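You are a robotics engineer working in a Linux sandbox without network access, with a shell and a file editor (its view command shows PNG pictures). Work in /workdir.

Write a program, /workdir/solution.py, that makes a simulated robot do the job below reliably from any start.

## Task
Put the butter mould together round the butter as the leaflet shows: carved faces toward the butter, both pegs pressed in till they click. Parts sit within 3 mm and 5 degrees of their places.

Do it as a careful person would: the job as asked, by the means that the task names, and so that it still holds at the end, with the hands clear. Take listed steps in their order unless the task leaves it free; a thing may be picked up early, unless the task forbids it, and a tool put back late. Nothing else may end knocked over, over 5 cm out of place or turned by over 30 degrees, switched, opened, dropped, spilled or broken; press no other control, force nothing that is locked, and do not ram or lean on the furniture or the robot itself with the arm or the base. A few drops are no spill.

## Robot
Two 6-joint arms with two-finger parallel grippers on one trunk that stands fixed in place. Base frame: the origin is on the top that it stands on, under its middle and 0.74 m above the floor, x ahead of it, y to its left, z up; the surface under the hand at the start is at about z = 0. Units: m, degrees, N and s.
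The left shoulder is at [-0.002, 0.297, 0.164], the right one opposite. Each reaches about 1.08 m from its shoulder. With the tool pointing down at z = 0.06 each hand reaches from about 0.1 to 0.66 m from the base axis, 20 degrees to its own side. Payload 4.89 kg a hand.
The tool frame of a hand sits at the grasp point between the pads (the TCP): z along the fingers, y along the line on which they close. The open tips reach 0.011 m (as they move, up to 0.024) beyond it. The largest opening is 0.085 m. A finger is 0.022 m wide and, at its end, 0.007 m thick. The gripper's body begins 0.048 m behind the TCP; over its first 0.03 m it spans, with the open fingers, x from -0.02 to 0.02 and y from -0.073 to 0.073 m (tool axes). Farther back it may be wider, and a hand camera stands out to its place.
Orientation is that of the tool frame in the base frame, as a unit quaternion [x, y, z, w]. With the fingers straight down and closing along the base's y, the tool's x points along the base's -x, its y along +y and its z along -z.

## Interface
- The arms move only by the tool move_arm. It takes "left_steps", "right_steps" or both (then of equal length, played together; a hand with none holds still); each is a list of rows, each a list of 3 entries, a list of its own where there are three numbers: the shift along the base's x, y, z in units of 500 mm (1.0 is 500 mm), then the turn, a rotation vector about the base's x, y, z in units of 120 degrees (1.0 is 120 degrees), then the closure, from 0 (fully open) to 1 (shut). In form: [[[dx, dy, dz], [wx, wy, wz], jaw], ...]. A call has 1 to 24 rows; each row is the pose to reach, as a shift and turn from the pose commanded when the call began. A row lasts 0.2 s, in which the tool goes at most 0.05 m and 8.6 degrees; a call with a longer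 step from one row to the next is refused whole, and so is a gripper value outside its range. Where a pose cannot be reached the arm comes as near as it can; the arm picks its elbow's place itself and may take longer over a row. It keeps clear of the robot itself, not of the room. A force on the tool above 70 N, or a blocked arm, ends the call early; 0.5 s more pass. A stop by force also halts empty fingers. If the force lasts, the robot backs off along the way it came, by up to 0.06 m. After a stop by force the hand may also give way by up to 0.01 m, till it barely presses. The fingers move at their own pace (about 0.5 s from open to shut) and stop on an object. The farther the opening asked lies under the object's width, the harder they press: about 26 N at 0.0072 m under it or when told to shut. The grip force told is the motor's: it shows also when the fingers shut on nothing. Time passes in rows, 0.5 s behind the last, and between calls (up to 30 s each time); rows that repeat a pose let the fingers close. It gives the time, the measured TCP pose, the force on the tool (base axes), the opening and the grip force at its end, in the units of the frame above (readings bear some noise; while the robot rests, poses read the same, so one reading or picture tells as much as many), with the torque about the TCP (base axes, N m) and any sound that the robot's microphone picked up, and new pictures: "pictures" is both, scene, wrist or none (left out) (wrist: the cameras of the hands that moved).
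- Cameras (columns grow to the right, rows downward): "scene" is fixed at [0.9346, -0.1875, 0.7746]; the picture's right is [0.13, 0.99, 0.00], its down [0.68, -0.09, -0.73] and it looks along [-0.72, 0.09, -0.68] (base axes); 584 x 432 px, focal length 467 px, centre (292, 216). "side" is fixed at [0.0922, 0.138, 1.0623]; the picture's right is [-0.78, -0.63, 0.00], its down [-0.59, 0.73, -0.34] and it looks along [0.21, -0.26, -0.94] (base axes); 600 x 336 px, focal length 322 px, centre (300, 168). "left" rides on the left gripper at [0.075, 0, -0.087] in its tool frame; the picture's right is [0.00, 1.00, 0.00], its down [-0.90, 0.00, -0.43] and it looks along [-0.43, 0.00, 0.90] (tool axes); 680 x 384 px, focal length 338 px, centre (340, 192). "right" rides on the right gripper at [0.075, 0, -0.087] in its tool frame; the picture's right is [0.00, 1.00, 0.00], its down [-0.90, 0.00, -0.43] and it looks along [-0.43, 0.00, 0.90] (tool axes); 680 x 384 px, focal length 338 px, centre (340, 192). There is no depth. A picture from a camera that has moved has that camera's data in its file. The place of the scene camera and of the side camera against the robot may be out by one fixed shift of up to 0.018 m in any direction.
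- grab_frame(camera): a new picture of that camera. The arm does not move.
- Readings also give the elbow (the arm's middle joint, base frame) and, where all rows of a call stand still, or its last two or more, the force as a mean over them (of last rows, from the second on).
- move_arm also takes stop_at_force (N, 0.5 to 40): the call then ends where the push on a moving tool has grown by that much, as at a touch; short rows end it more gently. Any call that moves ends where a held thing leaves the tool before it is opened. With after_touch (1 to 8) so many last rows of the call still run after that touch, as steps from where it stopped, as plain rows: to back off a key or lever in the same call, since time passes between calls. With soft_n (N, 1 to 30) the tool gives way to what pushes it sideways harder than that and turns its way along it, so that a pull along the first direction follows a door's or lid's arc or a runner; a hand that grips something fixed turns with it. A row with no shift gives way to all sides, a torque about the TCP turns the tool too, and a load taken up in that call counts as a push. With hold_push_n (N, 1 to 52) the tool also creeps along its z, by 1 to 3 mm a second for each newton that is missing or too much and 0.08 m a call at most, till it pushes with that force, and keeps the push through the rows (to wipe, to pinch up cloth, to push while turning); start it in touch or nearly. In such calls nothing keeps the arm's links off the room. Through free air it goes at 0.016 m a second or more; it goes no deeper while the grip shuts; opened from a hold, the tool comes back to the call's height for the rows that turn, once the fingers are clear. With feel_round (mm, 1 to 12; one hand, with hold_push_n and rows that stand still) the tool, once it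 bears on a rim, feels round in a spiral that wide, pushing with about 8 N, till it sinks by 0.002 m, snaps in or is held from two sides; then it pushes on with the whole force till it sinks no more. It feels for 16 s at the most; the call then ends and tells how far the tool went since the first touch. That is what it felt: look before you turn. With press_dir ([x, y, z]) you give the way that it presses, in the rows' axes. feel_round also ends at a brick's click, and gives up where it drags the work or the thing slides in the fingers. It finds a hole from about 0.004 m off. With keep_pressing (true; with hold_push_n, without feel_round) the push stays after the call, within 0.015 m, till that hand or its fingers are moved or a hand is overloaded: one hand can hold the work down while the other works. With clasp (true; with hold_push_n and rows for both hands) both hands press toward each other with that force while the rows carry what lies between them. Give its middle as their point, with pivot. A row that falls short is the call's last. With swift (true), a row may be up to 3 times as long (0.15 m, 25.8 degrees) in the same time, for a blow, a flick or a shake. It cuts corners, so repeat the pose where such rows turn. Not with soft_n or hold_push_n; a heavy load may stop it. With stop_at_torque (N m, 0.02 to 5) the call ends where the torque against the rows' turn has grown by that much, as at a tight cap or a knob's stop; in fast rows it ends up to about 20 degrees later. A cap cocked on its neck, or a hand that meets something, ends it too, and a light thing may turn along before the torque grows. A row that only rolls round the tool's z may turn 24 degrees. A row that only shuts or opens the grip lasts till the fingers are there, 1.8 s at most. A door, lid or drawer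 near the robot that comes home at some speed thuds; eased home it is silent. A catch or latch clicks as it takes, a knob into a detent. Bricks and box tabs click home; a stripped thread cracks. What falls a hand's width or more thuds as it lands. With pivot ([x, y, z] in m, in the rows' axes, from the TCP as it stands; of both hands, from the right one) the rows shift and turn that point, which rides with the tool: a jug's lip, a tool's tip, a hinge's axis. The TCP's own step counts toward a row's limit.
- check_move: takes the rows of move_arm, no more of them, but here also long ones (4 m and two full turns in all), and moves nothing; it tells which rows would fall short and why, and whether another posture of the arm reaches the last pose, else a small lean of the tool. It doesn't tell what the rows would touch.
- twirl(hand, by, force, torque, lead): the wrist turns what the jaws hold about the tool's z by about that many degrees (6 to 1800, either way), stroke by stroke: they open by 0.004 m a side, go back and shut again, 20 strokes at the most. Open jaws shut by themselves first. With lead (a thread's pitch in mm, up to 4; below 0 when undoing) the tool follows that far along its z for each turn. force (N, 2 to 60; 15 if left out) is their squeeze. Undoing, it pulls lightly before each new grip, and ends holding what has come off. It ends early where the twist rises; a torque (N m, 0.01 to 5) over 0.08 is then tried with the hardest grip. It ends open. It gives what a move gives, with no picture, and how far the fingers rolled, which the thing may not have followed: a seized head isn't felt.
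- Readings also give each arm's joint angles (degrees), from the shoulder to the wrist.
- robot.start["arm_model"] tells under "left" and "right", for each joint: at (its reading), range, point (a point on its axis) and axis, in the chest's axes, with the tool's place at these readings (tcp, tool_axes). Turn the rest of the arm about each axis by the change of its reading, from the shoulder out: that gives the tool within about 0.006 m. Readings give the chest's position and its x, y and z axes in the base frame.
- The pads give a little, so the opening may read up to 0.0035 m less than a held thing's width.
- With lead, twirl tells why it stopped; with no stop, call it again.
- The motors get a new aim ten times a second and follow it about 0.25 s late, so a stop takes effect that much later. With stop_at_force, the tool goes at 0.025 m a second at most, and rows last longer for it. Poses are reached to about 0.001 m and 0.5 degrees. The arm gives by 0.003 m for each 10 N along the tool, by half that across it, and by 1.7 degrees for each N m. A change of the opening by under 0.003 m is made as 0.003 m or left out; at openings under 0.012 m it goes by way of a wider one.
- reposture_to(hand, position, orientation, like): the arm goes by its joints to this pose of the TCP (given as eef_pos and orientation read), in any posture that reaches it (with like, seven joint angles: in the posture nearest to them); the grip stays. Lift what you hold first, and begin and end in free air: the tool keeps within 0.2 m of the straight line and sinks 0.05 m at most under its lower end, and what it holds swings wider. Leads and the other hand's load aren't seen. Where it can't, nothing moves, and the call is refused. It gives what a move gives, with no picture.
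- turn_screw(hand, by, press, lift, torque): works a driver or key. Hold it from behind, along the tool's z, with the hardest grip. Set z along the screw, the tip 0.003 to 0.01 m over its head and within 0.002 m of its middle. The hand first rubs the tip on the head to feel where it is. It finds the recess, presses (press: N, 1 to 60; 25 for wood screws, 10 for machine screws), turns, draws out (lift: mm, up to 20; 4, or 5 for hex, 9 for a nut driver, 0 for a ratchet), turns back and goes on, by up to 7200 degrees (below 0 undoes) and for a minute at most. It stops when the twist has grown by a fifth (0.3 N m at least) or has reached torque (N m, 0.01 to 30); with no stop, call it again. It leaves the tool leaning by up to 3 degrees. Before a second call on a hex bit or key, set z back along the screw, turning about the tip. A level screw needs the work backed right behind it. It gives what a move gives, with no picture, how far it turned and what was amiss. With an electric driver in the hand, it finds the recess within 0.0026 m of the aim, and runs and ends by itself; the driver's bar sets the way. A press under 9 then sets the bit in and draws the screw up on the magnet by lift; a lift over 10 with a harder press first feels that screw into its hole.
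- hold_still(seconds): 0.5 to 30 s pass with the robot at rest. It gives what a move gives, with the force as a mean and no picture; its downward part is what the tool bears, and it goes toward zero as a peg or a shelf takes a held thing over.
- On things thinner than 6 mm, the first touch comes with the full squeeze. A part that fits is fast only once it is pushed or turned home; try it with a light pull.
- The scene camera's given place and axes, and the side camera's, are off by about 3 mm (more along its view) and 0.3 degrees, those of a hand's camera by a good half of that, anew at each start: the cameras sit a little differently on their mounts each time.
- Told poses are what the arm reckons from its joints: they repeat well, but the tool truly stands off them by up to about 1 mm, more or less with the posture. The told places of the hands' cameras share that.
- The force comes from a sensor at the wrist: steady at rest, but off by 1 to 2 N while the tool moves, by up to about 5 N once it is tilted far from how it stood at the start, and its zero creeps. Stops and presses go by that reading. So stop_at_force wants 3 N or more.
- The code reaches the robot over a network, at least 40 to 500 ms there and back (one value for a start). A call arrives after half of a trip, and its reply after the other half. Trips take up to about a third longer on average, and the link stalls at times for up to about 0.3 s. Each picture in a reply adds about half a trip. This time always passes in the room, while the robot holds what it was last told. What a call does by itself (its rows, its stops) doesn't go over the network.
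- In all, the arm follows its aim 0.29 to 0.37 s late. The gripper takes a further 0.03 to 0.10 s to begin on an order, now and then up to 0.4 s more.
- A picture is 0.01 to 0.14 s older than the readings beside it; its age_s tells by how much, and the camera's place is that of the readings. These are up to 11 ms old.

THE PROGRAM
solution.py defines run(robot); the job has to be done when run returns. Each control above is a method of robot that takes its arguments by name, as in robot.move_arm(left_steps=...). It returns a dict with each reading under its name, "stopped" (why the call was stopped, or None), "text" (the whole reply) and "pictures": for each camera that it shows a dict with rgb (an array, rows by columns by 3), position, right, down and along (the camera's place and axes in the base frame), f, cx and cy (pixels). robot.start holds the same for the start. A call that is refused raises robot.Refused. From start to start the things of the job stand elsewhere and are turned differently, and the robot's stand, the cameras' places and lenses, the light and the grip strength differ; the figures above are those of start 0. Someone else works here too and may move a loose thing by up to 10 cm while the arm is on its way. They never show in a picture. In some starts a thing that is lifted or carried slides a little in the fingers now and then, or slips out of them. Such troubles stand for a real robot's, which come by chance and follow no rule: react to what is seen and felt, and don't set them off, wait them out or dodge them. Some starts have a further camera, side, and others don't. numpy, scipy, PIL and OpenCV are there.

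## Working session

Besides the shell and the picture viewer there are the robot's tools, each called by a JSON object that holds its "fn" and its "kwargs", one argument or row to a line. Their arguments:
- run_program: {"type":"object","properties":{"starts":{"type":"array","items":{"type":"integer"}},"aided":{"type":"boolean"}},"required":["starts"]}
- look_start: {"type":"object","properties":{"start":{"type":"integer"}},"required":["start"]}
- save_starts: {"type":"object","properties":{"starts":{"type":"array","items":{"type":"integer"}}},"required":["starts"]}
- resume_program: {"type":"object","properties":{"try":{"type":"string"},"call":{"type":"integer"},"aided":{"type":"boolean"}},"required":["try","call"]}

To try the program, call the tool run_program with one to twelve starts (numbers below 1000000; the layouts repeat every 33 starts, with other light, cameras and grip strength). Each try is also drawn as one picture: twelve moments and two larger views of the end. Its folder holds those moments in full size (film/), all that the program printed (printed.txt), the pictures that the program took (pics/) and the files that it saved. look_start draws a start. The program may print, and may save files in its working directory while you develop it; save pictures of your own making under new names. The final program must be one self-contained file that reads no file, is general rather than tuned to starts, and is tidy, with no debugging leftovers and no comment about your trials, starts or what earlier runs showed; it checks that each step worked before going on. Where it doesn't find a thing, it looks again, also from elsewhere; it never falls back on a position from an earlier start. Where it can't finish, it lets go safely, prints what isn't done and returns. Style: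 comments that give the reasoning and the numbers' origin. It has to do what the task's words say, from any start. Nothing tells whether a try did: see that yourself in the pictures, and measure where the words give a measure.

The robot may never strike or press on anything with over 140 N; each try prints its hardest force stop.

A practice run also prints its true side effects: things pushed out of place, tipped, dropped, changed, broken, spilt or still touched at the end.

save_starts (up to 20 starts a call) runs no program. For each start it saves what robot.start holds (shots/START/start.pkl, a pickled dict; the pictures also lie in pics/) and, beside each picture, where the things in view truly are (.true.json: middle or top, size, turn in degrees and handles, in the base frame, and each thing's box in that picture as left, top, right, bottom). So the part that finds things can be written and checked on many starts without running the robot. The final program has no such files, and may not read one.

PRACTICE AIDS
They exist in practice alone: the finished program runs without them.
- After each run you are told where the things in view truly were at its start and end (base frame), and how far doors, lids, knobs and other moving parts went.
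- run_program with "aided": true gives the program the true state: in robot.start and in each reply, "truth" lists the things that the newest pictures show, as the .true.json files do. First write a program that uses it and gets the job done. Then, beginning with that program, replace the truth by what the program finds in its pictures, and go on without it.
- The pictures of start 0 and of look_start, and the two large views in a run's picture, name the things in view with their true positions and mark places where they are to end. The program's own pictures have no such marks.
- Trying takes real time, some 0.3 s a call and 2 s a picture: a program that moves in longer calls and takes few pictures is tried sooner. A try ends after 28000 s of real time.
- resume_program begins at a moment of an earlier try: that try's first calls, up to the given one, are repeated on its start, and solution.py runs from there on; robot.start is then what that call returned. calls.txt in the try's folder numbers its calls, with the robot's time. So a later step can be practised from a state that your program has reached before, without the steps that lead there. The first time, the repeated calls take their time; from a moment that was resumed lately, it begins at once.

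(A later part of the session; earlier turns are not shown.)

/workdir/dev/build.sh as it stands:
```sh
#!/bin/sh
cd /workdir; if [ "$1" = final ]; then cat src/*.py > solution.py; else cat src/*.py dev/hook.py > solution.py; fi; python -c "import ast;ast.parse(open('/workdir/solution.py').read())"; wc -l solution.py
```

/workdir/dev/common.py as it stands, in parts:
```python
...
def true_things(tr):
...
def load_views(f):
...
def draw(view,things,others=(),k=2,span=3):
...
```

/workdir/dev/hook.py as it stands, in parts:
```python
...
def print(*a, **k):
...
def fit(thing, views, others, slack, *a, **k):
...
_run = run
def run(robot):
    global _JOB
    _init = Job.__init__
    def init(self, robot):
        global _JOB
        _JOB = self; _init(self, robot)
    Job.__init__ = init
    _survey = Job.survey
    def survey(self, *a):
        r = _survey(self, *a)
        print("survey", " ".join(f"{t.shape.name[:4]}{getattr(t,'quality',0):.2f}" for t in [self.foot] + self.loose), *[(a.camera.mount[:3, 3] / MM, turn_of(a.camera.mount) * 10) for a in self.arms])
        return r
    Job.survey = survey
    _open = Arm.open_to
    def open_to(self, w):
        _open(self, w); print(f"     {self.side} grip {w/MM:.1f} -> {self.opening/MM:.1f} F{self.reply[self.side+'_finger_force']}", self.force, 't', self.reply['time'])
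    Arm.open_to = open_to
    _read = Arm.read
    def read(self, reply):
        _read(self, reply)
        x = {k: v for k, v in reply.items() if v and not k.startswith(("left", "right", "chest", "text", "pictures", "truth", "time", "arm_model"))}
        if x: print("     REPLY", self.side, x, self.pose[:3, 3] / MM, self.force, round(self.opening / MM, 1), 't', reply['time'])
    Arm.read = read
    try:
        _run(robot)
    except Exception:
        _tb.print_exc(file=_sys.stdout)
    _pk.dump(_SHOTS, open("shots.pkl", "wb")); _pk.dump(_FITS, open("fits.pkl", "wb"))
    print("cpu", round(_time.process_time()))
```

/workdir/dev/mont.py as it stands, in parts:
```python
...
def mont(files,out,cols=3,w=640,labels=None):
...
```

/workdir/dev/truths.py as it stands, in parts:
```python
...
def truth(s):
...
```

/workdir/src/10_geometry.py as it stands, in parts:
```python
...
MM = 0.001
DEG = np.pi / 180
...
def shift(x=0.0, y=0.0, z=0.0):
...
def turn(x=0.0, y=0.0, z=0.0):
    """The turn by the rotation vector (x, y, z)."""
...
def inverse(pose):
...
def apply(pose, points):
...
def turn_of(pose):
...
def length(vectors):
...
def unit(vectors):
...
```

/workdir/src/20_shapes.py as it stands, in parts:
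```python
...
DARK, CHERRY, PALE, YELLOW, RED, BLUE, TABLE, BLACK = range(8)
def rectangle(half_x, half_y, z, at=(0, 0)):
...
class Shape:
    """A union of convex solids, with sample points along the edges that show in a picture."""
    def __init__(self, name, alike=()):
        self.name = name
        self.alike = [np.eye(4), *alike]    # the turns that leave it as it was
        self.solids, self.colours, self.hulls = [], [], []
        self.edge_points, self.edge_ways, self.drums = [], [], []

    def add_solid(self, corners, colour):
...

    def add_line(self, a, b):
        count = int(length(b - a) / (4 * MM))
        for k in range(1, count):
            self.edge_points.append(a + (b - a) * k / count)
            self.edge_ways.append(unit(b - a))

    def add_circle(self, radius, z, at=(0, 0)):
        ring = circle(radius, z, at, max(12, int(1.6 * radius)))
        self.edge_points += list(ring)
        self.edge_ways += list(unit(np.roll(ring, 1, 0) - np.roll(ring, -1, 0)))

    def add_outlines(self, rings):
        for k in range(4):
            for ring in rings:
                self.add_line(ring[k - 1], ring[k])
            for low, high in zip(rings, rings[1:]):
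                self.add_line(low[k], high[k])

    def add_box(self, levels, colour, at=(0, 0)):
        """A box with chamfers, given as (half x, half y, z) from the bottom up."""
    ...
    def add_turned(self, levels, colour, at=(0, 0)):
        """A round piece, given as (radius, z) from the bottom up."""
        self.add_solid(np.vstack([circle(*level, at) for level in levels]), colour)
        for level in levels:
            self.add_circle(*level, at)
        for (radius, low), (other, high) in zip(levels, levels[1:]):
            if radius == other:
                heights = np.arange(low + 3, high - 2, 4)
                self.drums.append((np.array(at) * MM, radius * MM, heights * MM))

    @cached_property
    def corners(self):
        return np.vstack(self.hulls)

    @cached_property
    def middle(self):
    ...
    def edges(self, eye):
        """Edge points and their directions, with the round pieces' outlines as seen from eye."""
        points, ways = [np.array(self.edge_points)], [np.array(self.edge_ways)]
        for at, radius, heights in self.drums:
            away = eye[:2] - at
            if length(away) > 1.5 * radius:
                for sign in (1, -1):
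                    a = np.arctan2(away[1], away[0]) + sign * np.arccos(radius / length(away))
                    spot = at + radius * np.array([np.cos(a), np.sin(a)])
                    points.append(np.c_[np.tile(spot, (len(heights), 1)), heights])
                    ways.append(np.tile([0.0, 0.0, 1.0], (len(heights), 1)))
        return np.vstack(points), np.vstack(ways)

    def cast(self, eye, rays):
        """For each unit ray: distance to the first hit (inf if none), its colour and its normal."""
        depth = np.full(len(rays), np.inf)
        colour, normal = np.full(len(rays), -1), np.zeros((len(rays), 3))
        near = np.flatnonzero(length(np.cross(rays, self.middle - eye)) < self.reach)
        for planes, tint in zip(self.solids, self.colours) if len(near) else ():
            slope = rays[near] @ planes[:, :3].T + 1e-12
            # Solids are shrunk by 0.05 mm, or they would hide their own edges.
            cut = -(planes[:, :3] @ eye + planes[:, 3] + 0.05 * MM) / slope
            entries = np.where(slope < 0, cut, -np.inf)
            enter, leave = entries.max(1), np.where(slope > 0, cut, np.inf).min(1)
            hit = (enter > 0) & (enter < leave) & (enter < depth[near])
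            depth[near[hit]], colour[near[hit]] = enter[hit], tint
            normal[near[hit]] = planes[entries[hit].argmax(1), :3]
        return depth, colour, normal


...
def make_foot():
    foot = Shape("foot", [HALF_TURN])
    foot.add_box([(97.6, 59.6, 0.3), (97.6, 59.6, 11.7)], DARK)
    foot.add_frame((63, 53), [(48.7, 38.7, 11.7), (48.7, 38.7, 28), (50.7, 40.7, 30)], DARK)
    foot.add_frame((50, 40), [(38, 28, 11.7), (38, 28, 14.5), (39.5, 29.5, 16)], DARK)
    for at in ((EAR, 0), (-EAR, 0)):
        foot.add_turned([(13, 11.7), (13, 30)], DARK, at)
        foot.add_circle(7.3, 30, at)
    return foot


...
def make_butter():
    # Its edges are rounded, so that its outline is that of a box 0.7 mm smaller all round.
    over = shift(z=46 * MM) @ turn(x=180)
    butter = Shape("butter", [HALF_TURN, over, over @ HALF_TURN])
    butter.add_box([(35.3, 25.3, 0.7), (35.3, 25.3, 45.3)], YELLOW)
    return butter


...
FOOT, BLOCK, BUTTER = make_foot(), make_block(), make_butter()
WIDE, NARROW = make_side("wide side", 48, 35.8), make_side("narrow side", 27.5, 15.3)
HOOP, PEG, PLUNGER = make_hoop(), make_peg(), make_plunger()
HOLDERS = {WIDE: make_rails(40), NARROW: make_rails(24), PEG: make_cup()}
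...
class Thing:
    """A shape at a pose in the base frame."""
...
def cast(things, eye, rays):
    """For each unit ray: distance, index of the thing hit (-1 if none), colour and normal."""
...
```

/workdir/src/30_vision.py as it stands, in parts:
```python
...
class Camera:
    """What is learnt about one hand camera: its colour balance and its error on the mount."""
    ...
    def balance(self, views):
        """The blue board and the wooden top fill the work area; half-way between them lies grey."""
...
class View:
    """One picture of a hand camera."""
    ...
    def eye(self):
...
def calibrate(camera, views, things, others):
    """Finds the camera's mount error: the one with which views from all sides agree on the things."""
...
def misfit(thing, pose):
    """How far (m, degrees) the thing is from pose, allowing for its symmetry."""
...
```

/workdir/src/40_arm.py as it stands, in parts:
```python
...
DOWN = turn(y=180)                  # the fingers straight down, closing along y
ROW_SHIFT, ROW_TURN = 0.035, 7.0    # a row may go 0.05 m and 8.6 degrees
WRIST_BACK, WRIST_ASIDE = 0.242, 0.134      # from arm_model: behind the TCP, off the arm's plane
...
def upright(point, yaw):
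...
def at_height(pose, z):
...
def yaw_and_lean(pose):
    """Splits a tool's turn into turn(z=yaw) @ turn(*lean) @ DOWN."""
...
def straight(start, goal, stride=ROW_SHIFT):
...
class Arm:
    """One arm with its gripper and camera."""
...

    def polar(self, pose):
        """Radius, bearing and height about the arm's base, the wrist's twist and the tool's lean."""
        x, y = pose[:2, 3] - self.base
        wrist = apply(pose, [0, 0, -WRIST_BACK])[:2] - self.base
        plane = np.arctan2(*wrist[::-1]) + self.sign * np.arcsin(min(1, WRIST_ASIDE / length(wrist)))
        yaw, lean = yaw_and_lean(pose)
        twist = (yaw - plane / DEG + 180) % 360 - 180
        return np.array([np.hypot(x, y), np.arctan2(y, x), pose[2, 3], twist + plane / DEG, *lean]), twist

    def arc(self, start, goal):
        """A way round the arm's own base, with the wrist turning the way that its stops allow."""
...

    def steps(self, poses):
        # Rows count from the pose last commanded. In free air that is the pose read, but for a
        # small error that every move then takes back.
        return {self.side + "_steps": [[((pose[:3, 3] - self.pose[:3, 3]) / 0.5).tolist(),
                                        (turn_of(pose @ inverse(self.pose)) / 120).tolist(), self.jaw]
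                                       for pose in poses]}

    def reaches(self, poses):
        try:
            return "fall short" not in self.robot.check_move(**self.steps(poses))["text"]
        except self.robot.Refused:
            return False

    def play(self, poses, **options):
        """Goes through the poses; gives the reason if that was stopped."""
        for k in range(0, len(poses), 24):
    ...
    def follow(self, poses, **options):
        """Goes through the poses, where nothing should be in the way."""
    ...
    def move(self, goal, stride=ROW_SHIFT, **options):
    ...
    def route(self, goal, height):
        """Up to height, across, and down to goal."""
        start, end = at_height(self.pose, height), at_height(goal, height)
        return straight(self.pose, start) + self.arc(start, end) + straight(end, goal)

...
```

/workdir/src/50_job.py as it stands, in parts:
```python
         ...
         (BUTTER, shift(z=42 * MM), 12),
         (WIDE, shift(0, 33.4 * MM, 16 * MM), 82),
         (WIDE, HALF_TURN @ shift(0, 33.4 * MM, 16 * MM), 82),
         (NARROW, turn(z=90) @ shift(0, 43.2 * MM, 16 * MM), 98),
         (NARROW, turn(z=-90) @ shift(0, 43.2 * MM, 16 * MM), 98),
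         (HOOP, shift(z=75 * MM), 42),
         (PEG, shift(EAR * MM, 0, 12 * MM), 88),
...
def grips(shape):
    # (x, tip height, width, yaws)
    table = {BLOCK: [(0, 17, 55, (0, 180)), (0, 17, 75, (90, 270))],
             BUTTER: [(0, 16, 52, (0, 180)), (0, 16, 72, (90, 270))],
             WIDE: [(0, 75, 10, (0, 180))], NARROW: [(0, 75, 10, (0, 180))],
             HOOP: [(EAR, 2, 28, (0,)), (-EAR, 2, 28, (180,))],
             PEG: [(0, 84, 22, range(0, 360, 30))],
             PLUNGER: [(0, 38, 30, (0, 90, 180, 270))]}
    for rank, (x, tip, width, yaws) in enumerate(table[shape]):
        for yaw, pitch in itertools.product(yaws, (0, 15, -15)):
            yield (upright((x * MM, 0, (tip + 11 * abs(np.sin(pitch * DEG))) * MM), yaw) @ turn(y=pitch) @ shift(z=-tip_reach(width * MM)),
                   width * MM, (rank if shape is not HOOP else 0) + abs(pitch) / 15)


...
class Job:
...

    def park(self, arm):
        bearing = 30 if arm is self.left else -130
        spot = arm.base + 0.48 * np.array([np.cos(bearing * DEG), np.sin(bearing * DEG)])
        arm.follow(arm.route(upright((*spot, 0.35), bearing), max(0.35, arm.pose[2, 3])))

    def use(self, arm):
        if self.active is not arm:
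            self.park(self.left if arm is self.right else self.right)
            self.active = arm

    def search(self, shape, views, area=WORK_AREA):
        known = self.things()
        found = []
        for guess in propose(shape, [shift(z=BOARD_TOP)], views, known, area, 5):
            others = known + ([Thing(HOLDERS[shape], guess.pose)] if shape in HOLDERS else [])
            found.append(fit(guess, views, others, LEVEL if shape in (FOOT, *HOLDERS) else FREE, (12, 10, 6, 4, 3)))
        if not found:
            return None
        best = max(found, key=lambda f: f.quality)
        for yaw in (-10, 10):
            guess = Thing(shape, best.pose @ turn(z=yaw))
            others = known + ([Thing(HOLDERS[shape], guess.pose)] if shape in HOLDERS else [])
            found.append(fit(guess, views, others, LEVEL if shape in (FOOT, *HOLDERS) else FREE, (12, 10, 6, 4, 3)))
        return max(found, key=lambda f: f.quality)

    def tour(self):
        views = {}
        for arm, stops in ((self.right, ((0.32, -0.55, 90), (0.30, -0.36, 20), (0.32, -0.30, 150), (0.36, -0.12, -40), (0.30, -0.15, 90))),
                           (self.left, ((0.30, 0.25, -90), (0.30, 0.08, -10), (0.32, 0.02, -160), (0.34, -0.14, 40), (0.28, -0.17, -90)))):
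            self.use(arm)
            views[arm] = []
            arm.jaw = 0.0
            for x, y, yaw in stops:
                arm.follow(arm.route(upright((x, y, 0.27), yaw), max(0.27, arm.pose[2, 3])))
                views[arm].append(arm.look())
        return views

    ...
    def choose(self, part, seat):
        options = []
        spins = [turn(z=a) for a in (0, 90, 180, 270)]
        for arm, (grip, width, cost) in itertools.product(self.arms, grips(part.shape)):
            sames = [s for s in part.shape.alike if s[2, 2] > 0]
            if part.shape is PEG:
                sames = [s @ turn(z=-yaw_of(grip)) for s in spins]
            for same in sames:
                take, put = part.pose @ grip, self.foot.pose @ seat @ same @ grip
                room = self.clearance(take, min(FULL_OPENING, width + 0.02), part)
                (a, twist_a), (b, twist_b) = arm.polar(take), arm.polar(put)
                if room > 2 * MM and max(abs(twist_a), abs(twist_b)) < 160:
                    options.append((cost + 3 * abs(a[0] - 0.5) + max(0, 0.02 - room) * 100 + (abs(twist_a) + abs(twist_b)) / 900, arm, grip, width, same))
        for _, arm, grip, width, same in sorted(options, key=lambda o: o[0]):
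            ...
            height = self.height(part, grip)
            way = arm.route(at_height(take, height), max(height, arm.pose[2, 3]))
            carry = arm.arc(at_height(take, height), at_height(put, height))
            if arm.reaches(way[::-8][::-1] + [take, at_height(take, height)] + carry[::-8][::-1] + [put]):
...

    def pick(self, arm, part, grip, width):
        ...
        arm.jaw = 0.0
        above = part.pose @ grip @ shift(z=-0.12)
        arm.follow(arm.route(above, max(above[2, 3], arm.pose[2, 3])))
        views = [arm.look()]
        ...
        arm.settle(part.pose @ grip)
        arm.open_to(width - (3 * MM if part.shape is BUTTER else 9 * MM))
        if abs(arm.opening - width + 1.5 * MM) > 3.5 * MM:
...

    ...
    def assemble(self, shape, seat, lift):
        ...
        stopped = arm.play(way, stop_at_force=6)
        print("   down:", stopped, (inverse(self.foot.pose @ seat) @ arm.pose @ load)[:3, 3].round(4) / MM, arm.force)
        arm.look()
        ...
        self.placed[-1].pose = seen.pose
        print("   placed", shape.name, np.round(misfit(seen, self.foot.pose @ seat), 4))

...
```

```bash
cd /workdir && cat $(ls -d runs/* | tail -1)/log.txt
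```

```text
survey foot0.57 hoop0.89 plun0.87 butt0.74 peg0.75 peg0.75 wide0.83 wide0.83 narr0.84 narr0.72 rose0.82 (array([-0.2,  1.6,  2.7]), array([-0.4, -0.3, -0.8])) (array([-0.8, -0.7, -0.7]), array([-0.9, -0.7, -1.9]))
     pick rosette block v[10] e0.94 c1.00 n72 moved [-0.1  0.5 -0.4] [-0.2 -0.2 -0.4]
     pick rosette block v[10, 11] e0.94 c1.00 n144 moved [ 0.2 -0.  -0.1] [ 0.  -0.1 -0. ]
     left grip 46.0 -> 54.7 F43.8 [ 0.2 -0.3  0.2] t 102.9
     measure rosette block v[12] e0.87 c0.82 n54 moved [0.5 0.1 0.1] [ 0.1 -0.   0.1]
     find_foot foot v[12] e0.82 c0.90 n83 moved [ 0.2  0.6 -0.1] [ 0.  -0.  -0.1]
     measure rosette block v[13] e0.86 c0.82 n54 moved [-0.1  0.1 -0.1] [ 0.1 -0.1 -0. ]
     find_foot foot v[13] e0.82 c0.89 n85 moved [-0.1  0.1 -0.1] [ 0. -0.  0.]
     REPLY left {'stopped': "stopped in row 12 (left hand): the force on the tool changed by as much as was asked; the commanded pose now lies on the row's line, as far along as the tool got", 'stopped in row 12 (left hand)': "the force on the tool changed by as much as was asked; the commanded pose now lies on the row's line, as far along as the tool got"} [ 349.9 -136.8   59.6] [-0.1  0.   1.1] 54.7 t 117.7
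   down: stopped in row 12 (left hand): the force on the tool changed by as much as was asked; the commanded pose now lies on the row's line, as far along as the tool got [-0.6  0.1 -0.4] [-0.1  0.   1.1]
     left grip 61.0 -> 61.6 F0.2 [-0.2  0.2  0.6] t 119.1
     find_foot foot v[15] e0.80 c0.86 n195 moved [-0.2  0.4  0.1] [ 0. -0. -0.]
     assemble rosette block v[15] e0.93 c0.99 n72 moved [-0.  -0.1  0.3] [-0.   0.1  0. ]
   placed rosette block [0.  0.3]
     pick butter v[16] e0.76 c1.00 n76 moved [-0.2 -1.8 -1.6] [-1.   1.8  0.1]
     pick butter v[16, 17] e0.79 c1.00 n151 moved [ 0.3  1.5 -0.8] [1.8 1.2 0.1]
     left grip 49.0 -> 49.2 F7.0 [ 0.7 -0.2  0.6] t 135.7
     measure butter v[18] e0.51 c0.95 n52 moved [-2.1  0.7 -1.3] [0.1 4.5 0. ]
     find_foot foot v[18] e0.84 c0.91 n95 moved [ 0.1 -0.2 -0.2] [0. 0. 0.]
     measure butter v[19] e0.53 c0.97 n52 moved [0.2 0.1 0. ] [ 0.1 -0.9 -0. ]
     find_foot foot v[19] e0.79 c0.88 n79 moved [0.  0.1 0.1] [ 0.  0. -0.]
     REPLY left {'stopped': "stopped in row 6 (left hand): the force on the tool changed by as much as was asked; the commanded pose now lies on the row's line, as far along as the tool got", 'stopped in row 6 (left hand)': "the force on the tool changed by as much as was asked; the commanded pose now lies on the row's line, as far along as the tool got"} [ 348.6 -135.2   90.3] [-0.2 -0.5  1.1] 49.2 t 149.7
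   down: stopped in row 6 (left hand): the force on the tool changed by as much as was asked; the commanded pose now lies on the row's line, as far along as the tool got [-0.   0.1 -1. ] [-0.2 -0.5  1.1]
     left grip 58.0 -> 58.0 F0.1 [-0.2 -0.3  0.6] t 151.1
     find_foot foot v[21] e0.78 c0.89 n169 moved [-0.1 -0.  -0. ] [ 0. -0.  0.]
     assemble butter v[21] e0.70 c1.00 n65 moved [-1.  -0.7 -1.4] [ 0.5  0.2 -0.4]
   placed butter [0.  0.6]
     pick wide side v[22] e0.89 c0.89 n99 moved [-0.1  0.8  0.1] [ 0.9  0.3 -0.4]
     pick wide side v[22, 23] e0.85 c0.85 n118 moved [-1.  -0.6  0.2] [-0.4  0.6 -0. ]
     left grip 1.0 -> 10.1 F44.8 [-0.1 -0.2  1. ] t 181.7
     measure wide side v[24] e0.78 c0.91 n31 moved [-0.8  0.   0. ] [-0.1  0.2 -0. ]
     find_foot foot v[24] e0.87 c0.87 n151 moved [0.1 0.2 0.1] [ 0. -0.  0.]
     measure wide side v[25] e0.79 c0.91 n31 moved [ 0.3 -0.5  0.1] [-0.1 -0.2 -0.1]
     find_foot foot v[25] e0.84 c0.87 n154 moved [ 0.1 -0.3  0.1] [ 0.  -0.   0.1]
     REPLY left {'stopped': "stopped in row 15 (left hand): the force on the tool changed by as much as was asked; the commanded pose now lies on the row's line, as far along as the tool got", 'stopped in row 15 (left hand)': "the force on the tool changed by as much as was asked; the commanded pose now lies on the row's line, as far along as the tool got"} [ 316.6 -141.9  132. ] [-0.4  0.1  0.8] 10.1 t 206.7
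   down: stopped in row 15 (left hand): the force on the tool changed by as much as was asked; the commanded pose now lies on the row's line, as far along as the tool got [-0.2 -0.3  3.4] [-0.4  0.1  0.8]
     left grip 16.0 -> 16.0 F0.1 [-0.5  0.1 -0.1] t 208.1
     find_foot foot v[27] e0.86 c0.87 n217 moved [-0.1  0.3  0. ] [ 0.  -0.  -0.1]
     assemble wide side v[27] e0.83 c0.96 n75 moved [ 0.6  0.2 -0.2] [ 0.5  0.  -0.1]
   placed wide side [0.  0.5]
     pick wide side v[28] e0.88 c0.90 n96 moved [-0.4 -0.4  0.1] [ 0.1 -0.1 -0.1]
     pick wide side v[28, 29] e0.89 c0.89 n184 moved [ 0.1 -0.3  0.3] [-0.1 -0.1 -0. ]
     left grip 1.0 -> 10.1 F45.3 [-0.2  0.5  0.7] t 226.5
     measure wide side v[30] e0.73 c0.79 n57 moved [ 0.5 -0.6  0.1] [-0.1  0.1  0.2]
     find_foot foot v[30] e0.78 c0.89 n104 moved [-0.1 -0.2 -0. ] [-0.  -0.  -0.1]
     measure wide side v[31] e0.72 c0.78 n55 moved [0.1 0.1 0.1] [ 0.1 -0.2  0. ]
     find_foot foot v[31] e0.80 c0.88 n95 moved [ 0. -0. -0.] [-0. -0.  0.]
     REPLY left {'stopped': "stopped in row 15 (left hand): the force on the tool changed by as much as was asked; the commanded pose now lies on the row's line, as far along as the tool got", 'stopped in row 15 (left hand)': "the force on the tool changed by as much as was asked; the commanded pose now lies on the row's line, as far along as the tool got"} [ 382.9 -135.6  129.5] [-0.2  0.4  1. ] 10.1 t 247.7
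   down: stopped in row 15 (left hand): the force on the tool changed by as much as was asked; the commanded pose now lies on the row's line, as far along as the tool got [-0.5 -1.2  3.8] [-0.2  0.4  1. ]
     left grip 16.0 -> 16.0 F0.1 [0.2 0.2 0.4] t 249.1
     find_foot foot v[33] e0.84 c0.88 n126 moved [-0.  -0.  -0.1] [-0. -0.  0.]
     assemble wide side v[33] e0.79 c0.90 n107 moved [-0.2 -0.2  0.3] [ 0.4  0.  -0.2]
   placed wide side [0.  0.4]
SETBACK narrow side the arm fell short
cpu 21
```

```bash
cd /workdir && R=$(ls -d runs/* | tail -1); tail -12 $R/calls.txt | cut -c1-400; cat > dev/fits.py <<'E'
# fits.py RUN out cols width view_idx...   draws the fits made with these views
exec(open('/workdir/dev/common.py').read())
def load_run(run):
    S=pickle.load(open(run+'/shots.pkl','rb')); V=[]
    for v in S:
        c=Camera(); last=[u for u in S if u['side']==v['side']][-1]; c.mount=last['mount']; c.gain=last['gain']
        tool=np.eye(4); tool[:3,:3]=v['tR']; tool[:3,3]=v['tp']
        w=View(v,c,tool,v['w']); w.tag=v['tag']; w.side=v['side']; w.truth=v['truth']; V.append(w)
    for side in ('left','right'):
        vs=[v for v in V if v.side==side]
        if (vs[0].camera.gain==1).all():
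            vs[0].camera.balance(vs[:5])
            for v in vs: v.camera=vs[0].camera
    return V,pickle.load(open(run+'/fits.pkl','rb'))
SH={s.name:s for s in (FOOT,BLOCK,BUTTER,WIDE,NARROW,HOOP,PEG,PLUNGER,*HOLDERS.values())}
if __name__=='__main__' and len(sys.argv)>4:
    run=sorted(glob.glob('/workdir/runs/'+sys.argv[1]+'*'))[-1]; V,F=load_run(run); ims=[]
    for k in map(int,sys.argv[5:]):
        fs=[f for f in F if f[4][-1]==k]
        th=[Thing(SH[f[1]],f[3]) for f in fs]
        ot=[Thing(SH[n],p) for n,p in fs[0][5] if n in SH and not any(n==f[1] and np.allclose(p,f[2],atol=.004) for f in fs)] if fs else []
        ims.append(draw(V[k],th,ot))
    mont(ims,sys.argv[2],int(sys.argv[3]),int(sys.argv[4]),[f'{k} {V[int(k)].tag}' for k in sys.argv[5:]])
E
python dev/fits.py 009 /tmp/m.png 2 760 12 17 18 21 25 33
```

```text
155 252.5 s grab_frame
156 258.2 s move_arm
157 261.3 s move_arm
158 261.4 s check_move
159 262.7 s move_arm
160 262.8 s check_move
161 262.8 s check_move
162 268.3 s move_arm
163 272.1 s move_arm
164 272.2 s grab_frame
165 273.4 s move_arm
166 273.5 s grab_frame
```

View /tmp/m.png

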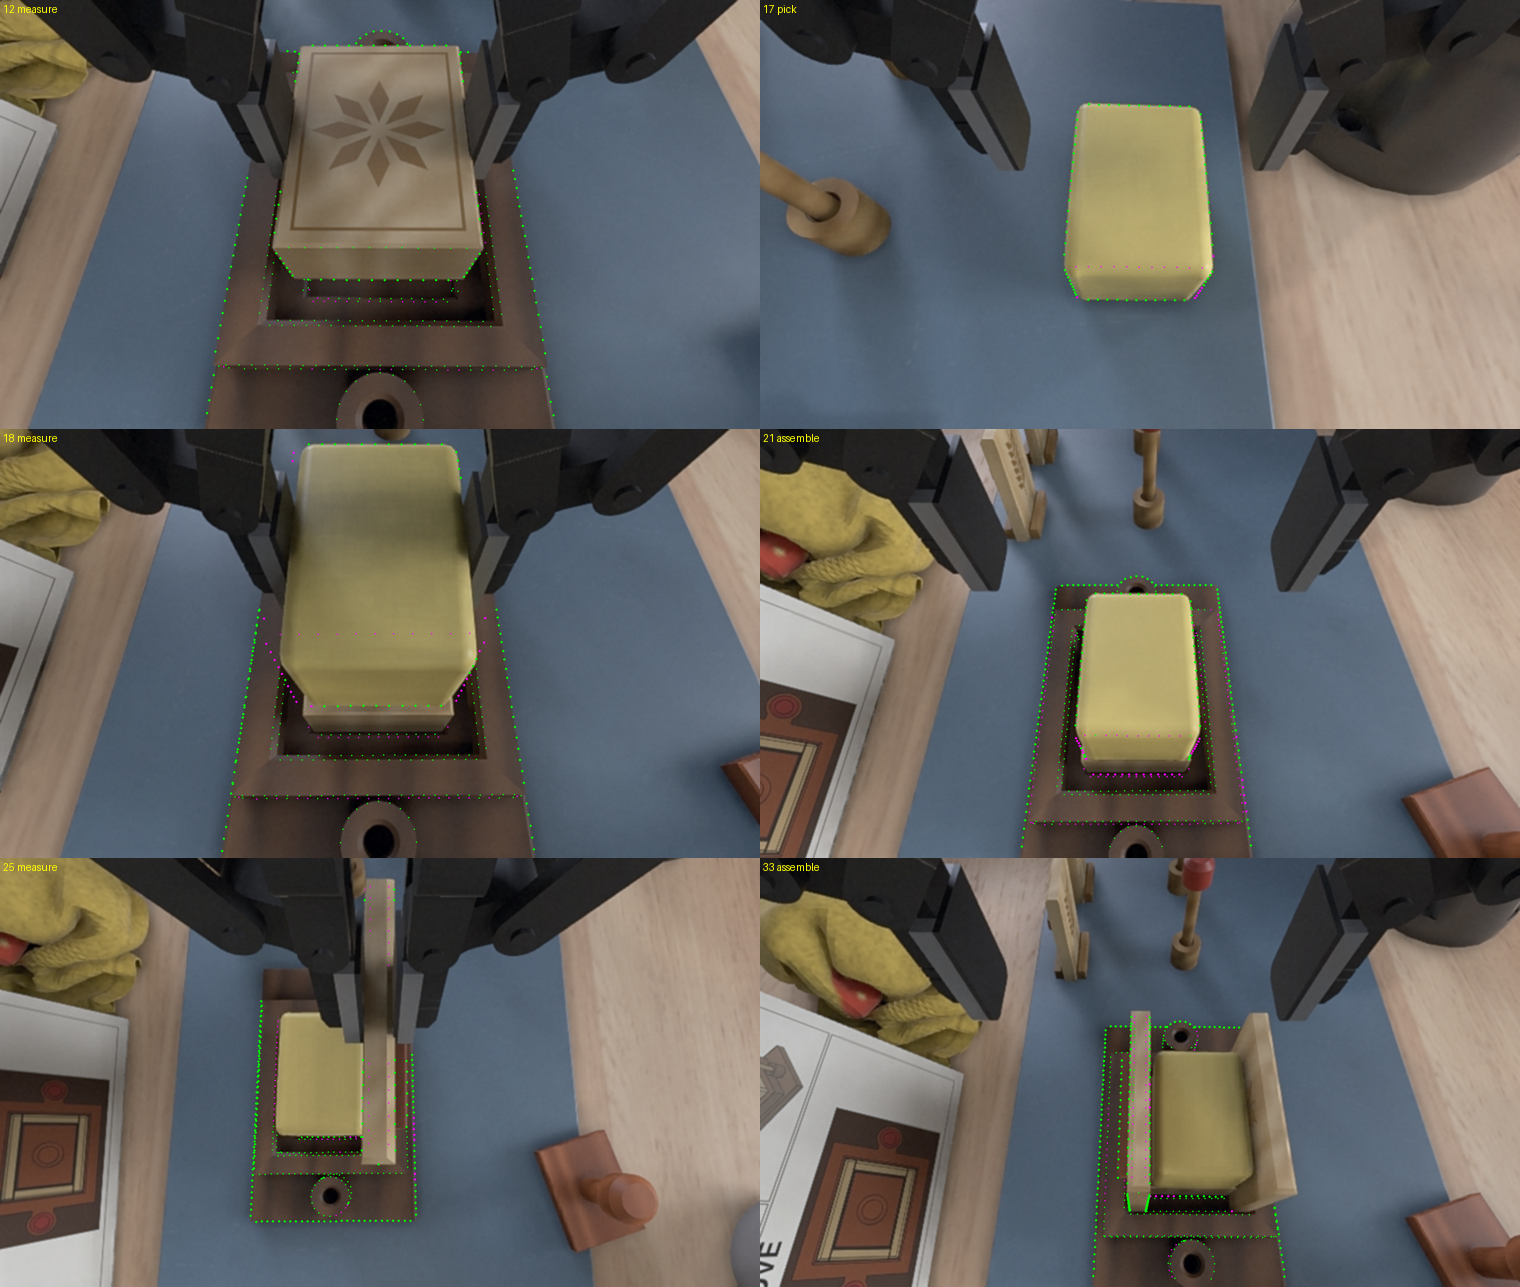

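```bash
cd /workdir && python - <<'E'
p='src/20_shapes.py'; s=open(p).read()
s=s.replace('''            if radius == other:
                heights = np.arange(low + 3, high - 2, 4)
                self.drums.append((np.array(at) * MM, radius * MM, heights * MM))
''','''            if radius == other:
                self.add_line(np.array([*at, low]) * MM, np.array([*at, high]) * MM, radius)

    def add_rounded_box(self, half_x, half_y, height, radius, colour):
        rings = [rectangle(half_x - radius, half_y - radius, z) for z in (radius, height - radius)]
        ball = unit(np.array(list(itertools.product((-1, 0, 1), repeat=3)))) * radius * MM
        self.add_solid((np.vstack(rings)[:, None] + ball).reshape(-1, 3), colour)
        self.add_outlines(rings, radius)
''')
s=s.replace("self.edge_points, self.edge_ways, self.drums = [], [], []","self.edge_points, self.edge_ways, self.edge_radii = [], [], []")
s=s.replace('''    def add_line(self, a, b):
''','''    def add_line(self, a, b, radius=0):
        """An edge, or with radius the axis of a round surface."""
''')
s=s.replace('''            self.edge_ways.append(unit(b - a))
''','''            self.edge_ways.append(unit(b - a))
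            self.edge_radii.append(radius * MM)
''')
s=s.replace('''np.roll(ring, -1, 0)))
''','''np.roll(ring, -1, 0)))
        self.edge_radii += [0] * len(ring)
''')
s=s.replace("def add_outlines(self, rings):","def add_outlines(self, rings, radius=0):").replace("self.add_line(ring[k - 1], ring[k])","self.add_line(ring[k - 1], ring[k], radius)").replace("self.add_line(low[k], high[k])","self.add_line(low[k], high[k], radius)")
a=s.index('        points, ways = [np.array(self.edge_points)]'); b=s.index('    def cast(self')
s=s[:a]+'''        points, ways = np.array(self.edge_points), np.array(self.edge_ways)
        radii = np.array(self.edge_radii)[:, None]
        aside = np.cross(ways, eye - points)
        near = np.minimum(1, radii / (length(aside)[:, None] + 1e-9))
        points = points + radii * near * np.cross(unit(aside), ways)
        aside, rounded = radii * np.sqrt(1 - near ** 2) * unit(aside), radii[:, 0] > 0
        return np.vstack([points + aside, (points - aside)[rounded]]), np.vstack([ways, ways[rounded]])

'''+s[b:]
open(p,'w').write(s)
E
cat > /tmp/t.py <<'E'
exec(open('/workdir/dev/fits.py').read())
V,F=load_run('runs/009_start15')
print(V[34].side,V[34].tool, yaw_and_lean(V[34].tool))
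def mk(hx,hy,h,r):
    b=Shape('butter'); b.add_rounded_box(hx,hy,h,r,YELLOW); return b
for dims in ((36,26,46,2),(36,26,46,3),(36,26,46,4),(36,26,46,5),(35.5,25.5,46,3),(35.5,25.5,45,3),(35,25,46,3),(35,25,45,2.5),(36,25,45,3),(35,25,44,2.5)):
    b=mk(*dims); out=[]
    for ks in ([16,17],[18],[21,25]):
        T=true_things(V[ks[0]].truth); t=[t for t in T if t.shape is BUTTER][0]
        f=fit(Thing(b,t.pose),[V[k] for k in ks],[o for o in T if o is not t],(2,2,.5,.5,.5,2))
        d=inverse(t.pose)@f.pose; out.append(f'{f.edge_share:.2f} {d[:3,3]/MM} {turn_of(d)}')
    print(dims,*out)
mont([draw(V[k],[],k=3)[y:y+800,600:1450] for k,y in ((17,150),(18,0),(20,0))],'/tmp/m.png',3,500)
E
python /tmp/t.py
```

```text
left [[-0.06 -1.   -0.    0.5 ]
 [-1.    0.06 -0.   -0.26]
 [ 0.   -0.   -1.    0.35]
 [ 0.    0.    0.    1.  ]] (np.float64(86.67591222247701), array([-0.  ,  0.16, -0.  ]))
(36, 26, 46, 2) 0.46 [ 1.14 -1.51  0.06] [-0.41  0.01  0.05] 0.43 [2.05 2.31 0.02] [ 0.01 -0.04  0.18] 0.50 [-0.   -1.63 -0.08] [-0.08 -0.2  -0.49]
(36, 26, 46, 3) 0.49 [ 0.95 -1.23  0.06] [-0.26  0.19 -0.02] 0.45 [1.84 2.08 0.02] [ 0.01 -0.04  0.18] 0.54 [ 0.04 -1.43 -0.  ] [-0.08 -0.15 -0.39]
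(36, 26, 46, 4) 0.52 [ 0.8  -0.95 -0.01] [-0.1   0.14 -0.08] 0.44 [ 1.57  1.75 -0.  ] [ 0.02 -0.03  0.21] 0.57 [-0.16 -1.19 -0.27] [-0.08 -0.21 -0.5 ]
(36, 26, 46, 5) 0.78 [ 0.9  -0.33 -1.43] [ 0.14  0.21 -0.12] 0.66 [ 1.39  1.32 -0.69] [0.05 0.14 0.23] 0.63 [-0.19 -0.95 -0.39] [-0.04 -0.14 -0.49]
(35.5, 25.5, 46, 3) 0.83 [ 0.79 -0.11 -1.83] [0.07 0.23 0.09] 0.42 [ 1.29  1.59 -0.01] [ 0.01 -0.02  0.08] 0.63 [-0.62 -0.69 -0.67] [-0.03 -0.13 -0.45]
(35.5, 25.5, 45, 3) 0.86 [ 0.7  -0.06 -1.1 ] [0.11 0.37 0.04] 0.67 [ 1.33  1.26 -0.32] [-0.01  0.04 -0.11] 0.69 [-0.33 -0.43 -0.24] [ 0.02 -0.15 -0.25]
(35, 25, 46, 3) 0.92 [ 0.09 -0.08 -0.59] [-0.18  0.25 -0.02] 0.64 [ 0.87  0.96 -0.6 ] [ 0.01  0.09 -0.05] 0.75 [-0.8  -0.33  0.06] [-0.01  0.   -0.34]
(35, 25, 45, 2.5) 0.91 [ 0.22 -0.06 -0.24] [-0.15  0.33 -0.01] 0.64 [0.97 1.02 0.05] [-0.01 -0.04 -0.14] 0.73 [-0.46 -0.3   0.25] [ 0.03 -0.   -0.29]
(36, 25, 45, 3) 0.79 [ 1.01 -0.11  0.03] [-0.22  0.33 -0.06] 0.60 [ 1.92  0.63 -0.98] [ 0.1   0.21 -0.23] 0.68 [-0.06 -0.25  0.13] [-0.   -0.14 -0.53]
(35, 25, 44, 2.5) 0.88 [ 0.34 -0.09  0.5 ] [-0.2   0.23 -0.01] 0.52 [ 2.34  0.28 -0.  ] [ 0.14 -0.03  0.82] 0.73 [-0.39 -0.28  0.86] [-0.01  0.06 -0.33]
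```

View /tmp/m.png

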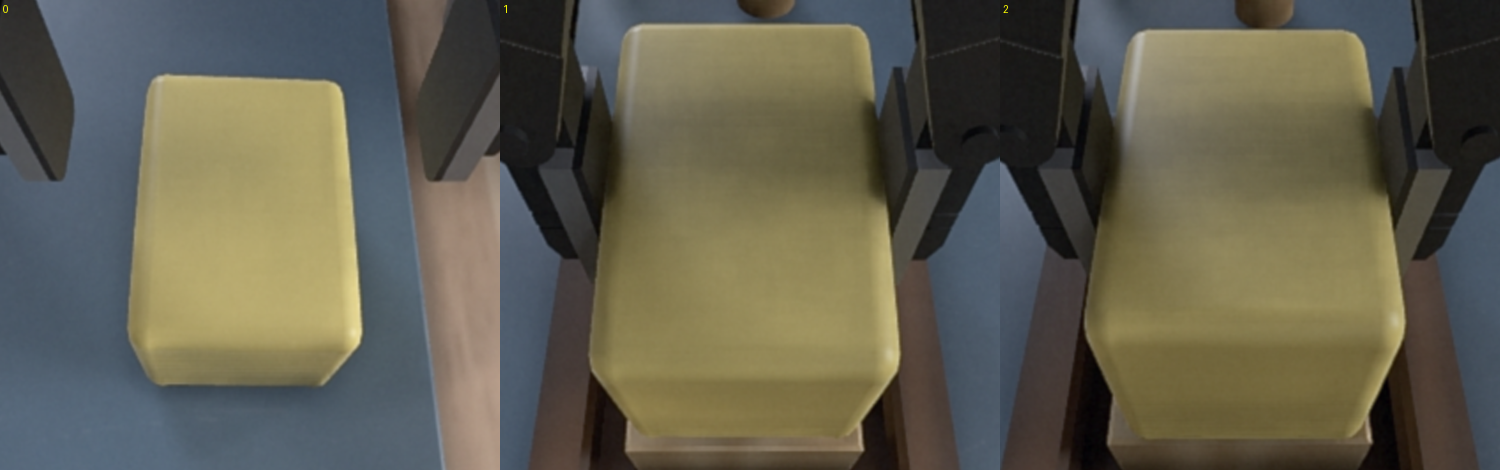

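```bash
cd /workdir && python - <<'E'
import sys; sys.path.insert(0,'dev')
from truths import truth
import collections
d=collections.defaultdict(collections.Counter)
for s in range(73):
    for t in truth(s): d[t['name']][tuple(t.get('size',()))]+=1
for k,v in d.items():
    if 'shirt' not in k: print(k,dict(v))
E
cat > /tmp/t.py <<'E'
exec(open('/workdir/dev/common.py').read())
def mk(hx,hy,h,r):
    b=Shape('butter'); b.add_rounded_box(hx,hy,h,r,YELLOW); return b
B=[mk(*d) for d in ((36,26,46,3.5),(35.5,25.5,46,3.5),(35,25,46,3),(35,25,46,4),(35,25,45,3),(34.5,24.5,46,3.5))]
for s in (2,4,9,16,20,22,32,29):
    V,cams=load_views(f'runs/005_start{s}/shots.pkl'); S=pickle.load(open(f'runs/005_start{s}/shots.pkl','rb')); T=true_things(truth(s))
    foot=[t for t in T if t.shape is FOOT][0]
    calibrate(cams['left'],[V[k] for k in (1,2,13,14,15)],[foot],[o for o in T if o is not foot])
    t=[t for t in T if t.shape is BUTTER][0]; out=[]
    for b in B:
        f=fit(Thing(b,t.pose),[V[k] for k in (2,13,14,15,20,21)],[o for o in T if o is not t],(2,2,.1,.1,.1,2)); out.append(f'{f.edge_share:.2f}')
    print(s,*out)
E
python /tmp/t.py
```

```text
carved rosette block {(0.075, 0.055, 0.03): 73}
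cold butter pat {(0.072, 0.052, 0.046): 73}
wide mould side {(0.096, 0.016, 0.09): 146}
narrow mould side {(0.055, 0.016, 0.09): 146}
mould hoop {(0.184, 0.106, 0.016): 73}
butter plunger {(0.074, 0.054, 0.063): 73}
locking peg {(0.022, 0.022, 0.104): 146}
butter mould leaflet {(0.42, 0.193, 0.265): 73}
butter mould foot {(0.196, 0.12, 0.03): 73}
blue dairy board {(0.68, 0.32, 0.036): 66}
2 0.63 0.83 0.86 0.78 0.80 0.64
4 0.60 0.77 0.82 0.85 0.82 0.78
9 0.61 0.80 0.89 0.87 0.87 0.68
16 0.67 0.86 0.79 0.71 0.77 0.57
20 0.69 0.83 0.88 0.86 0.86 0.73
22 0.62 0.85 0.89 0.85 0.84 0.65
32 0.67 0.87 0.85 0.80 0.81 0.61
29 0.67 0.89 0.92 0.85 0.87 0.70
```

```bash
cd /workdir && python - <<'E'
p='src/20_shapes.py'; s=open(p).read()
s=s.replace('''    # Its edges are rounded, so that its outline is that of a box 0.7 mm smaller all round.
''','')
s=s.replace("butter.add_box([(35.3, 25.3, 0.7), (35.3, 25.3, 45.3)], YELLOW)","butter.add_rounded_box(35.2, 25.2, 46, 3, YELLOW)")
s=s.replace("[(38, 28, 11.7), (38, 28, 14.5), (39.5, 29.5, 16)]","[(38, 28, 11.7), (38, 28, 16), (40, 30, 18)]")
open(p,'w').write(s)
p='src/40_arm.py'; s=open(p).read()
a=s.index("    def polar("); b=s.index("    def steps(")
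s=s[:a]+'''    def radius(self, pose):
        return length(pose[:2, 3] - self.base)

    def wrist(self, pose):
        """The bearing of the arm's plane and the last joint's twist, which add up to the yaw."""
        x, y = apply(pose, [0, 0, -WRIST_BACK])[:2] - self.base
        bearing = (np.arctan2(y, x) + self.sign * np.arcsin(min(1, WRIST_ASIDE / np.hypot(x, y)))) / DEG
        return bearing, (yaw_and_lean(pose)[0] - bearing + 180) % 360 - 180

    def across(self, start, goal):
        """A straight line, with the wrist turning the way round that its stops allow."""
        first, last = (np.r_[pose[:3, 3], sum(self.wrist(pose)), yaw_and_lean(pose)[1]]
                       for pose in (start, goal))
        change = last - first
        turned = abs(change[3]) + length(change[4:])
        count = int(max(length(change[:3]) / ROW_SHIFT, turned / ROW_TURN)) + 1
        return [shift(*at[:3]) @ turn(z=at[3]) @ turn(*at[4:]) @ DOWN
                for at in np.linspace(first, last, count + 1)[1:]]

'''+s[b:]
s=s.replace("self.arc(start, end)","self.across(start, end)")
s=s.replace('''    def open_to(''','''    def swing(self, bearings):
        """Goes round its base by these bearings, high enough to pass the leaflet (0.27 m)."""
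        poses = straight(self.pose, at_height(self.pose, max(self.pose[2, 3], 0.24)))
        for bearing in bearings:
            goal = shift(*self.base) @ turn(z=bearing) @ upright((0.38, 0, 0.34), 0)
            poses += self.across(poses[-1], goal)
        self.follow(poses)

    def open_to(''')
open(p,'w').write(s)
p='src/50_job.py'; s=open(p).read()
s=s.replace("16 * MM), 82","18 * MM), 80").replace("16 * MM), 98","18 * MM), 98").replace("z=75 * MM","z=77 * MM")
s=s.replace("(0, 16, 52, (0, 180)), (0, 16, 72,","(0, 16, 50.4, (0, 180)), (0, 16, 70.4,").replace("(3 * MM if part","(8 * MM if part")
a=s.index("    def park("); b=s.index("    def search(")
s=s[:a]+'''    def use(self, arm):
        parking = {self.left: (25,), self.right: (-25, -60, -95, -130)}
        if self.active is not arm:
            other = self.left if arm is self.right else self.right
            other.swing(parking[other])
            if self.active:
                arm.swing(parking[arm][::-1])
            self.active = arm

'''+s[b:]
s=s.replace("(a, twist_a), (b, twist_b) = arm.polar(take), arm.polar(put)","(a, twist_a), (b, twist_b) = arm.wrist(take), arm.wrist(put)").replace("abs(a[0] - 0.5)","abs(arm.radius(take) - 0.5)")
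s=s.replace("arm.arc(","arm.across(").replace("way = arm.route(at_height(take, height), max(height, arm.pose[2, 3]))","way = arm.route(at_height(take, height), height)")
s=s.replace("arm.route(above, max(above[2, 3], arm.pose[2, 3]))","arm.route(above, max(above[2, 3], height))").replace("max(0.27, arm.pose[2, 3])","0.27")
s=s.replace('print("   down:", stopped,','print("   down:", bool(stopped),').replace("np.round(misfit(seen, self.foot.pose @ seat), 4))","np.array(misfit(seen, self.foot.pose @ seat)) * [1000, 1])")
open(p,'w').write(s)
p='dev/hook.py'; s=open(p).read()
s=s.replace('''        x = {k: v for k, v in reply.items() if v and not k.startswith(("left", "right", "chest", "text", "pictures", "truth", "time", "arm_model"))}
''','''        x = {k: v for k, v in reply.items() if v and not k.startswith(("left", "right", "chest", "text", "pictures", "truth", "time", "arm_model", "stopped ")) and "as much as was asked" not in str(v)}
''')
s=s.replace('''    try:
        _run(robot)''','''    def reaches(self, poses):
        try: t = self.robot.check_move(**self.steps(poses))["text"]
        except self.robot.Refused as e: t = "fall short REFUSED " + str(e)
        if "fall short" in t: print("     check", len(poses), t[:330])
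        return "fall short" not in t
    Arm.reaches = reaches
    try:
        _run(robot)''')
open(p,'w').write(s)
E
dev/build.sh
```

```text
1096 solution.py
```

{"fn": "run_program", "kwargs": {
  "starts": [15],
  "aided": true
}}

```text
start 15: the program ran to its end; ended at 136 s after 71 calls; force stops 0; side effects: bm butter is still touched; picture: runs/010_start15/film.png
truly, at the start (base frame, m): carved rosette block middle [0.21, -0.215, 0.027], turned -90.0 degrees; cold butter pat middle [0.216, -0.319, 0.035], turned -90.0 degrees; wide mould side middle [0.448, 0.065, 0.057], turned -90.0 degrees; wide mould side middle [0.363, 0.125, 0.057], turned -90.0 degrees; narrow mould side middle [0.448, -0.315, 0.057], turned -90.0 degrees; narrow mould side middle [0.448, -0.415, 0.057], turned -90.0 degrees; mould hoop middle [0.185, 0.127, 0.02], turned 112.0 degrees; butter plunger middle [0.162, -0.058, 0.044], turned -73.0 degrees; locking peg middle [0.34, -0.315, 0.064], turned -90.0 degrees; locking peg middle [0.34, -0.415, 0.064], turned -90.0 degrees; butter mould leaflet middle [0.613, 0.018, 0.133], turned -87.0 degrees; folded green t-shirt middle [0.595, -0.62, 0.031], turned 91.0 degrees; folded blue t-shirt middle [0.585, -0.624, 0.01], turned 89.0 degrees; yellow t-shirt middle [0.608, -0.295, 0.032], its own corners (two of the hem, then the upper outer ends) [[0.547, -0.298, 0.002], [0.601, -0.293, 0.001], [0.642, -0.396, 0.001], [0.558, -0.217, 0.001]], the middle of its top edge [0.691, -0.304, 0.003], 19% lying open; butter mould foot middle [0.35, -0.135, 0.027], turned -90.0 degrees; blue dairy board middle [0.32, -0.135, 0.018], turned -90.0 degrees
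truly, at the end (base frame, m): carved rosette block middle [0.351, -0.136, 0.039], turned -90.0 degrees; cold butter pat middle [0.216, -0.318, 0.192], turned -90.0 degrees; wide mould side middle [0.448, 0.065, 0.057], turned -90.0 degrees; wide mould side middle [0.363, 0.125, 0.057], turned -90.0 degrees; narrow mould side middle [0.448, -0.315, 0.057], turned -90.0 degrees; narrow mould side middle [0.448, -0.415, 0.057], turned -90.0 degrees; mould hoop middle [0.185, 0.127, 0.02], turned 112.0 degrees; butter plunger middle [0.162, -0.058, 0.044], turned -73.0 degrees; locking peg middle [0.34, -0.315, 0.064], turned -90.0 degrees; locking peg middle [0.34, -0.415, 0.064], turned -90.0 degrees; blue dairy board middle [0.32, -0.135, 0.018], turned -90.0 degrees; butter mould foot middle [0.35, -0.135, 0.027], turned -90.0 degrees; yellow t-shirt middle [0.608, -0.295, 0.032], its own corners (two of the hem, then the upper outer ends) [[0.547, -0.298, 0.002], [0.601, -0.293, 0.001], [0.642, -0.396, 0.001], [0.558, -0.217, 0.001]], the middle of its top edge [0.691, -0.304, 0.003], 19% lying open
SETBACK butter missed
Traceback (most recent call last):
  File "solution.py", line 1025, in run
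    job.assemble(*step)
    ~~~~~~~~~~~~^^^^^^^
  File "solution.py", line 974, in assemble
    load, height = self.pick(arm, part, grip, width)
                   ~~~~~~~~~^^^^^^^^^^^^^^^^^^^^^^^^
  File "solution.py", line 949, in pick
    raise Setback("missed")
<run_path>.Setback: missed

During handling of the above exception, another exception occurred:

Traceback (most recent call last):
  File "solution.py", line 1092, in run
    _run(robot)
    ~~~~^^^^^^^
  File "solution.py", line 1029, in run
    job.active.move(at_height(job.active.pose, 0.28))
    ~~~~~~~~~~~~~~~^^^^^^^^^^^^^^^^^^^^^^^^^^^^^^^^^^
  File "solution.py", line 765, in move
    self.follow(straight(self.pose, goal, stride), **options)
    ~~~~~~~~~~~^^^^^^^^^^^^^^^^^^^^^^^^^^^^^^^^^^^^^^^^^^^^^^
  File "solution.py", line 762, in follow
    raise Setback("the arm fell short")
<run_path>.Setback: the arm fell short
```

```bash
cd /workdir && grep -v find_foot $(ls -d runs/* | tail -1)/log.txt | tail -n +8
```

```text
     left grip 61.0 -> 61.6 F0.2 [-0.1  0.3  0.6] t 115.7
     assemble rosette block v[15] e0.94 c0.99 n60 moved [ 0.2 -0.  -0.2] [-0.2  0.   0. ]
   placed rosette block [0.7 0.2]
     pick butter v[16] e0.93 c1.00 n70 moved [-0.5 -0.9  0.2] [0.5 0.2 0.1]
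     pick butter v[16, 17] e0.94 c1.00 n138 moved [ 0.1  0.3 -0.9] [0.3 0.2 0. ]
     left grip 42.4 -> 45.2 F16.6 [-1.2 -0.7  2.6] t 134.2
SETBACK butter missed
cpu 19
```

```bash
cd /workdir && python - <<'E'
p='src/50_job.py'; s=open(p).read()
s=s.replace("(0, 16, 50.4, (0, 180)), (0, 16, 70.4,","(0, 16, 52, (0, 180)), (0, 16, 72,").replace("(8 * MM if part","(2.6 * MM if part")
s=s.replace("job.active.move(at_height(job.active.pose, 0.28))","job.active.play(straight(job.active.pose, at_height(job.active.pose, 0.26)))")
open(p,'w').write(s)
p='dev/hook.py'; s=open(p).read()
s=s.replace('''    try:
        _run(robot)''','''    _follow = Arm.follow
    def follow(self, poses, **k):
        try: _follow(self, poses, **k)
        except Setback as e:
            if "short" in str(e):
                print("  SHORT", self.side, self.pose[:3, 3] / MM, poses[-1][:3, 3] / MM, self.reply[self.side + "_joint angles"]); self.reaches(poses[-1:])
            raise
    Arm.follow = follow
    try:
        _run(robot)''')
s=s.replace("_tb.print_exc(file=_sys.stdout)","print('CRASH', _tb.format_exc()[-500:]); print(' ', _tb.format_exc())")
open(p,'w').write(s)
E
dev/build.sh
```

```text
1104 solution.py
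```

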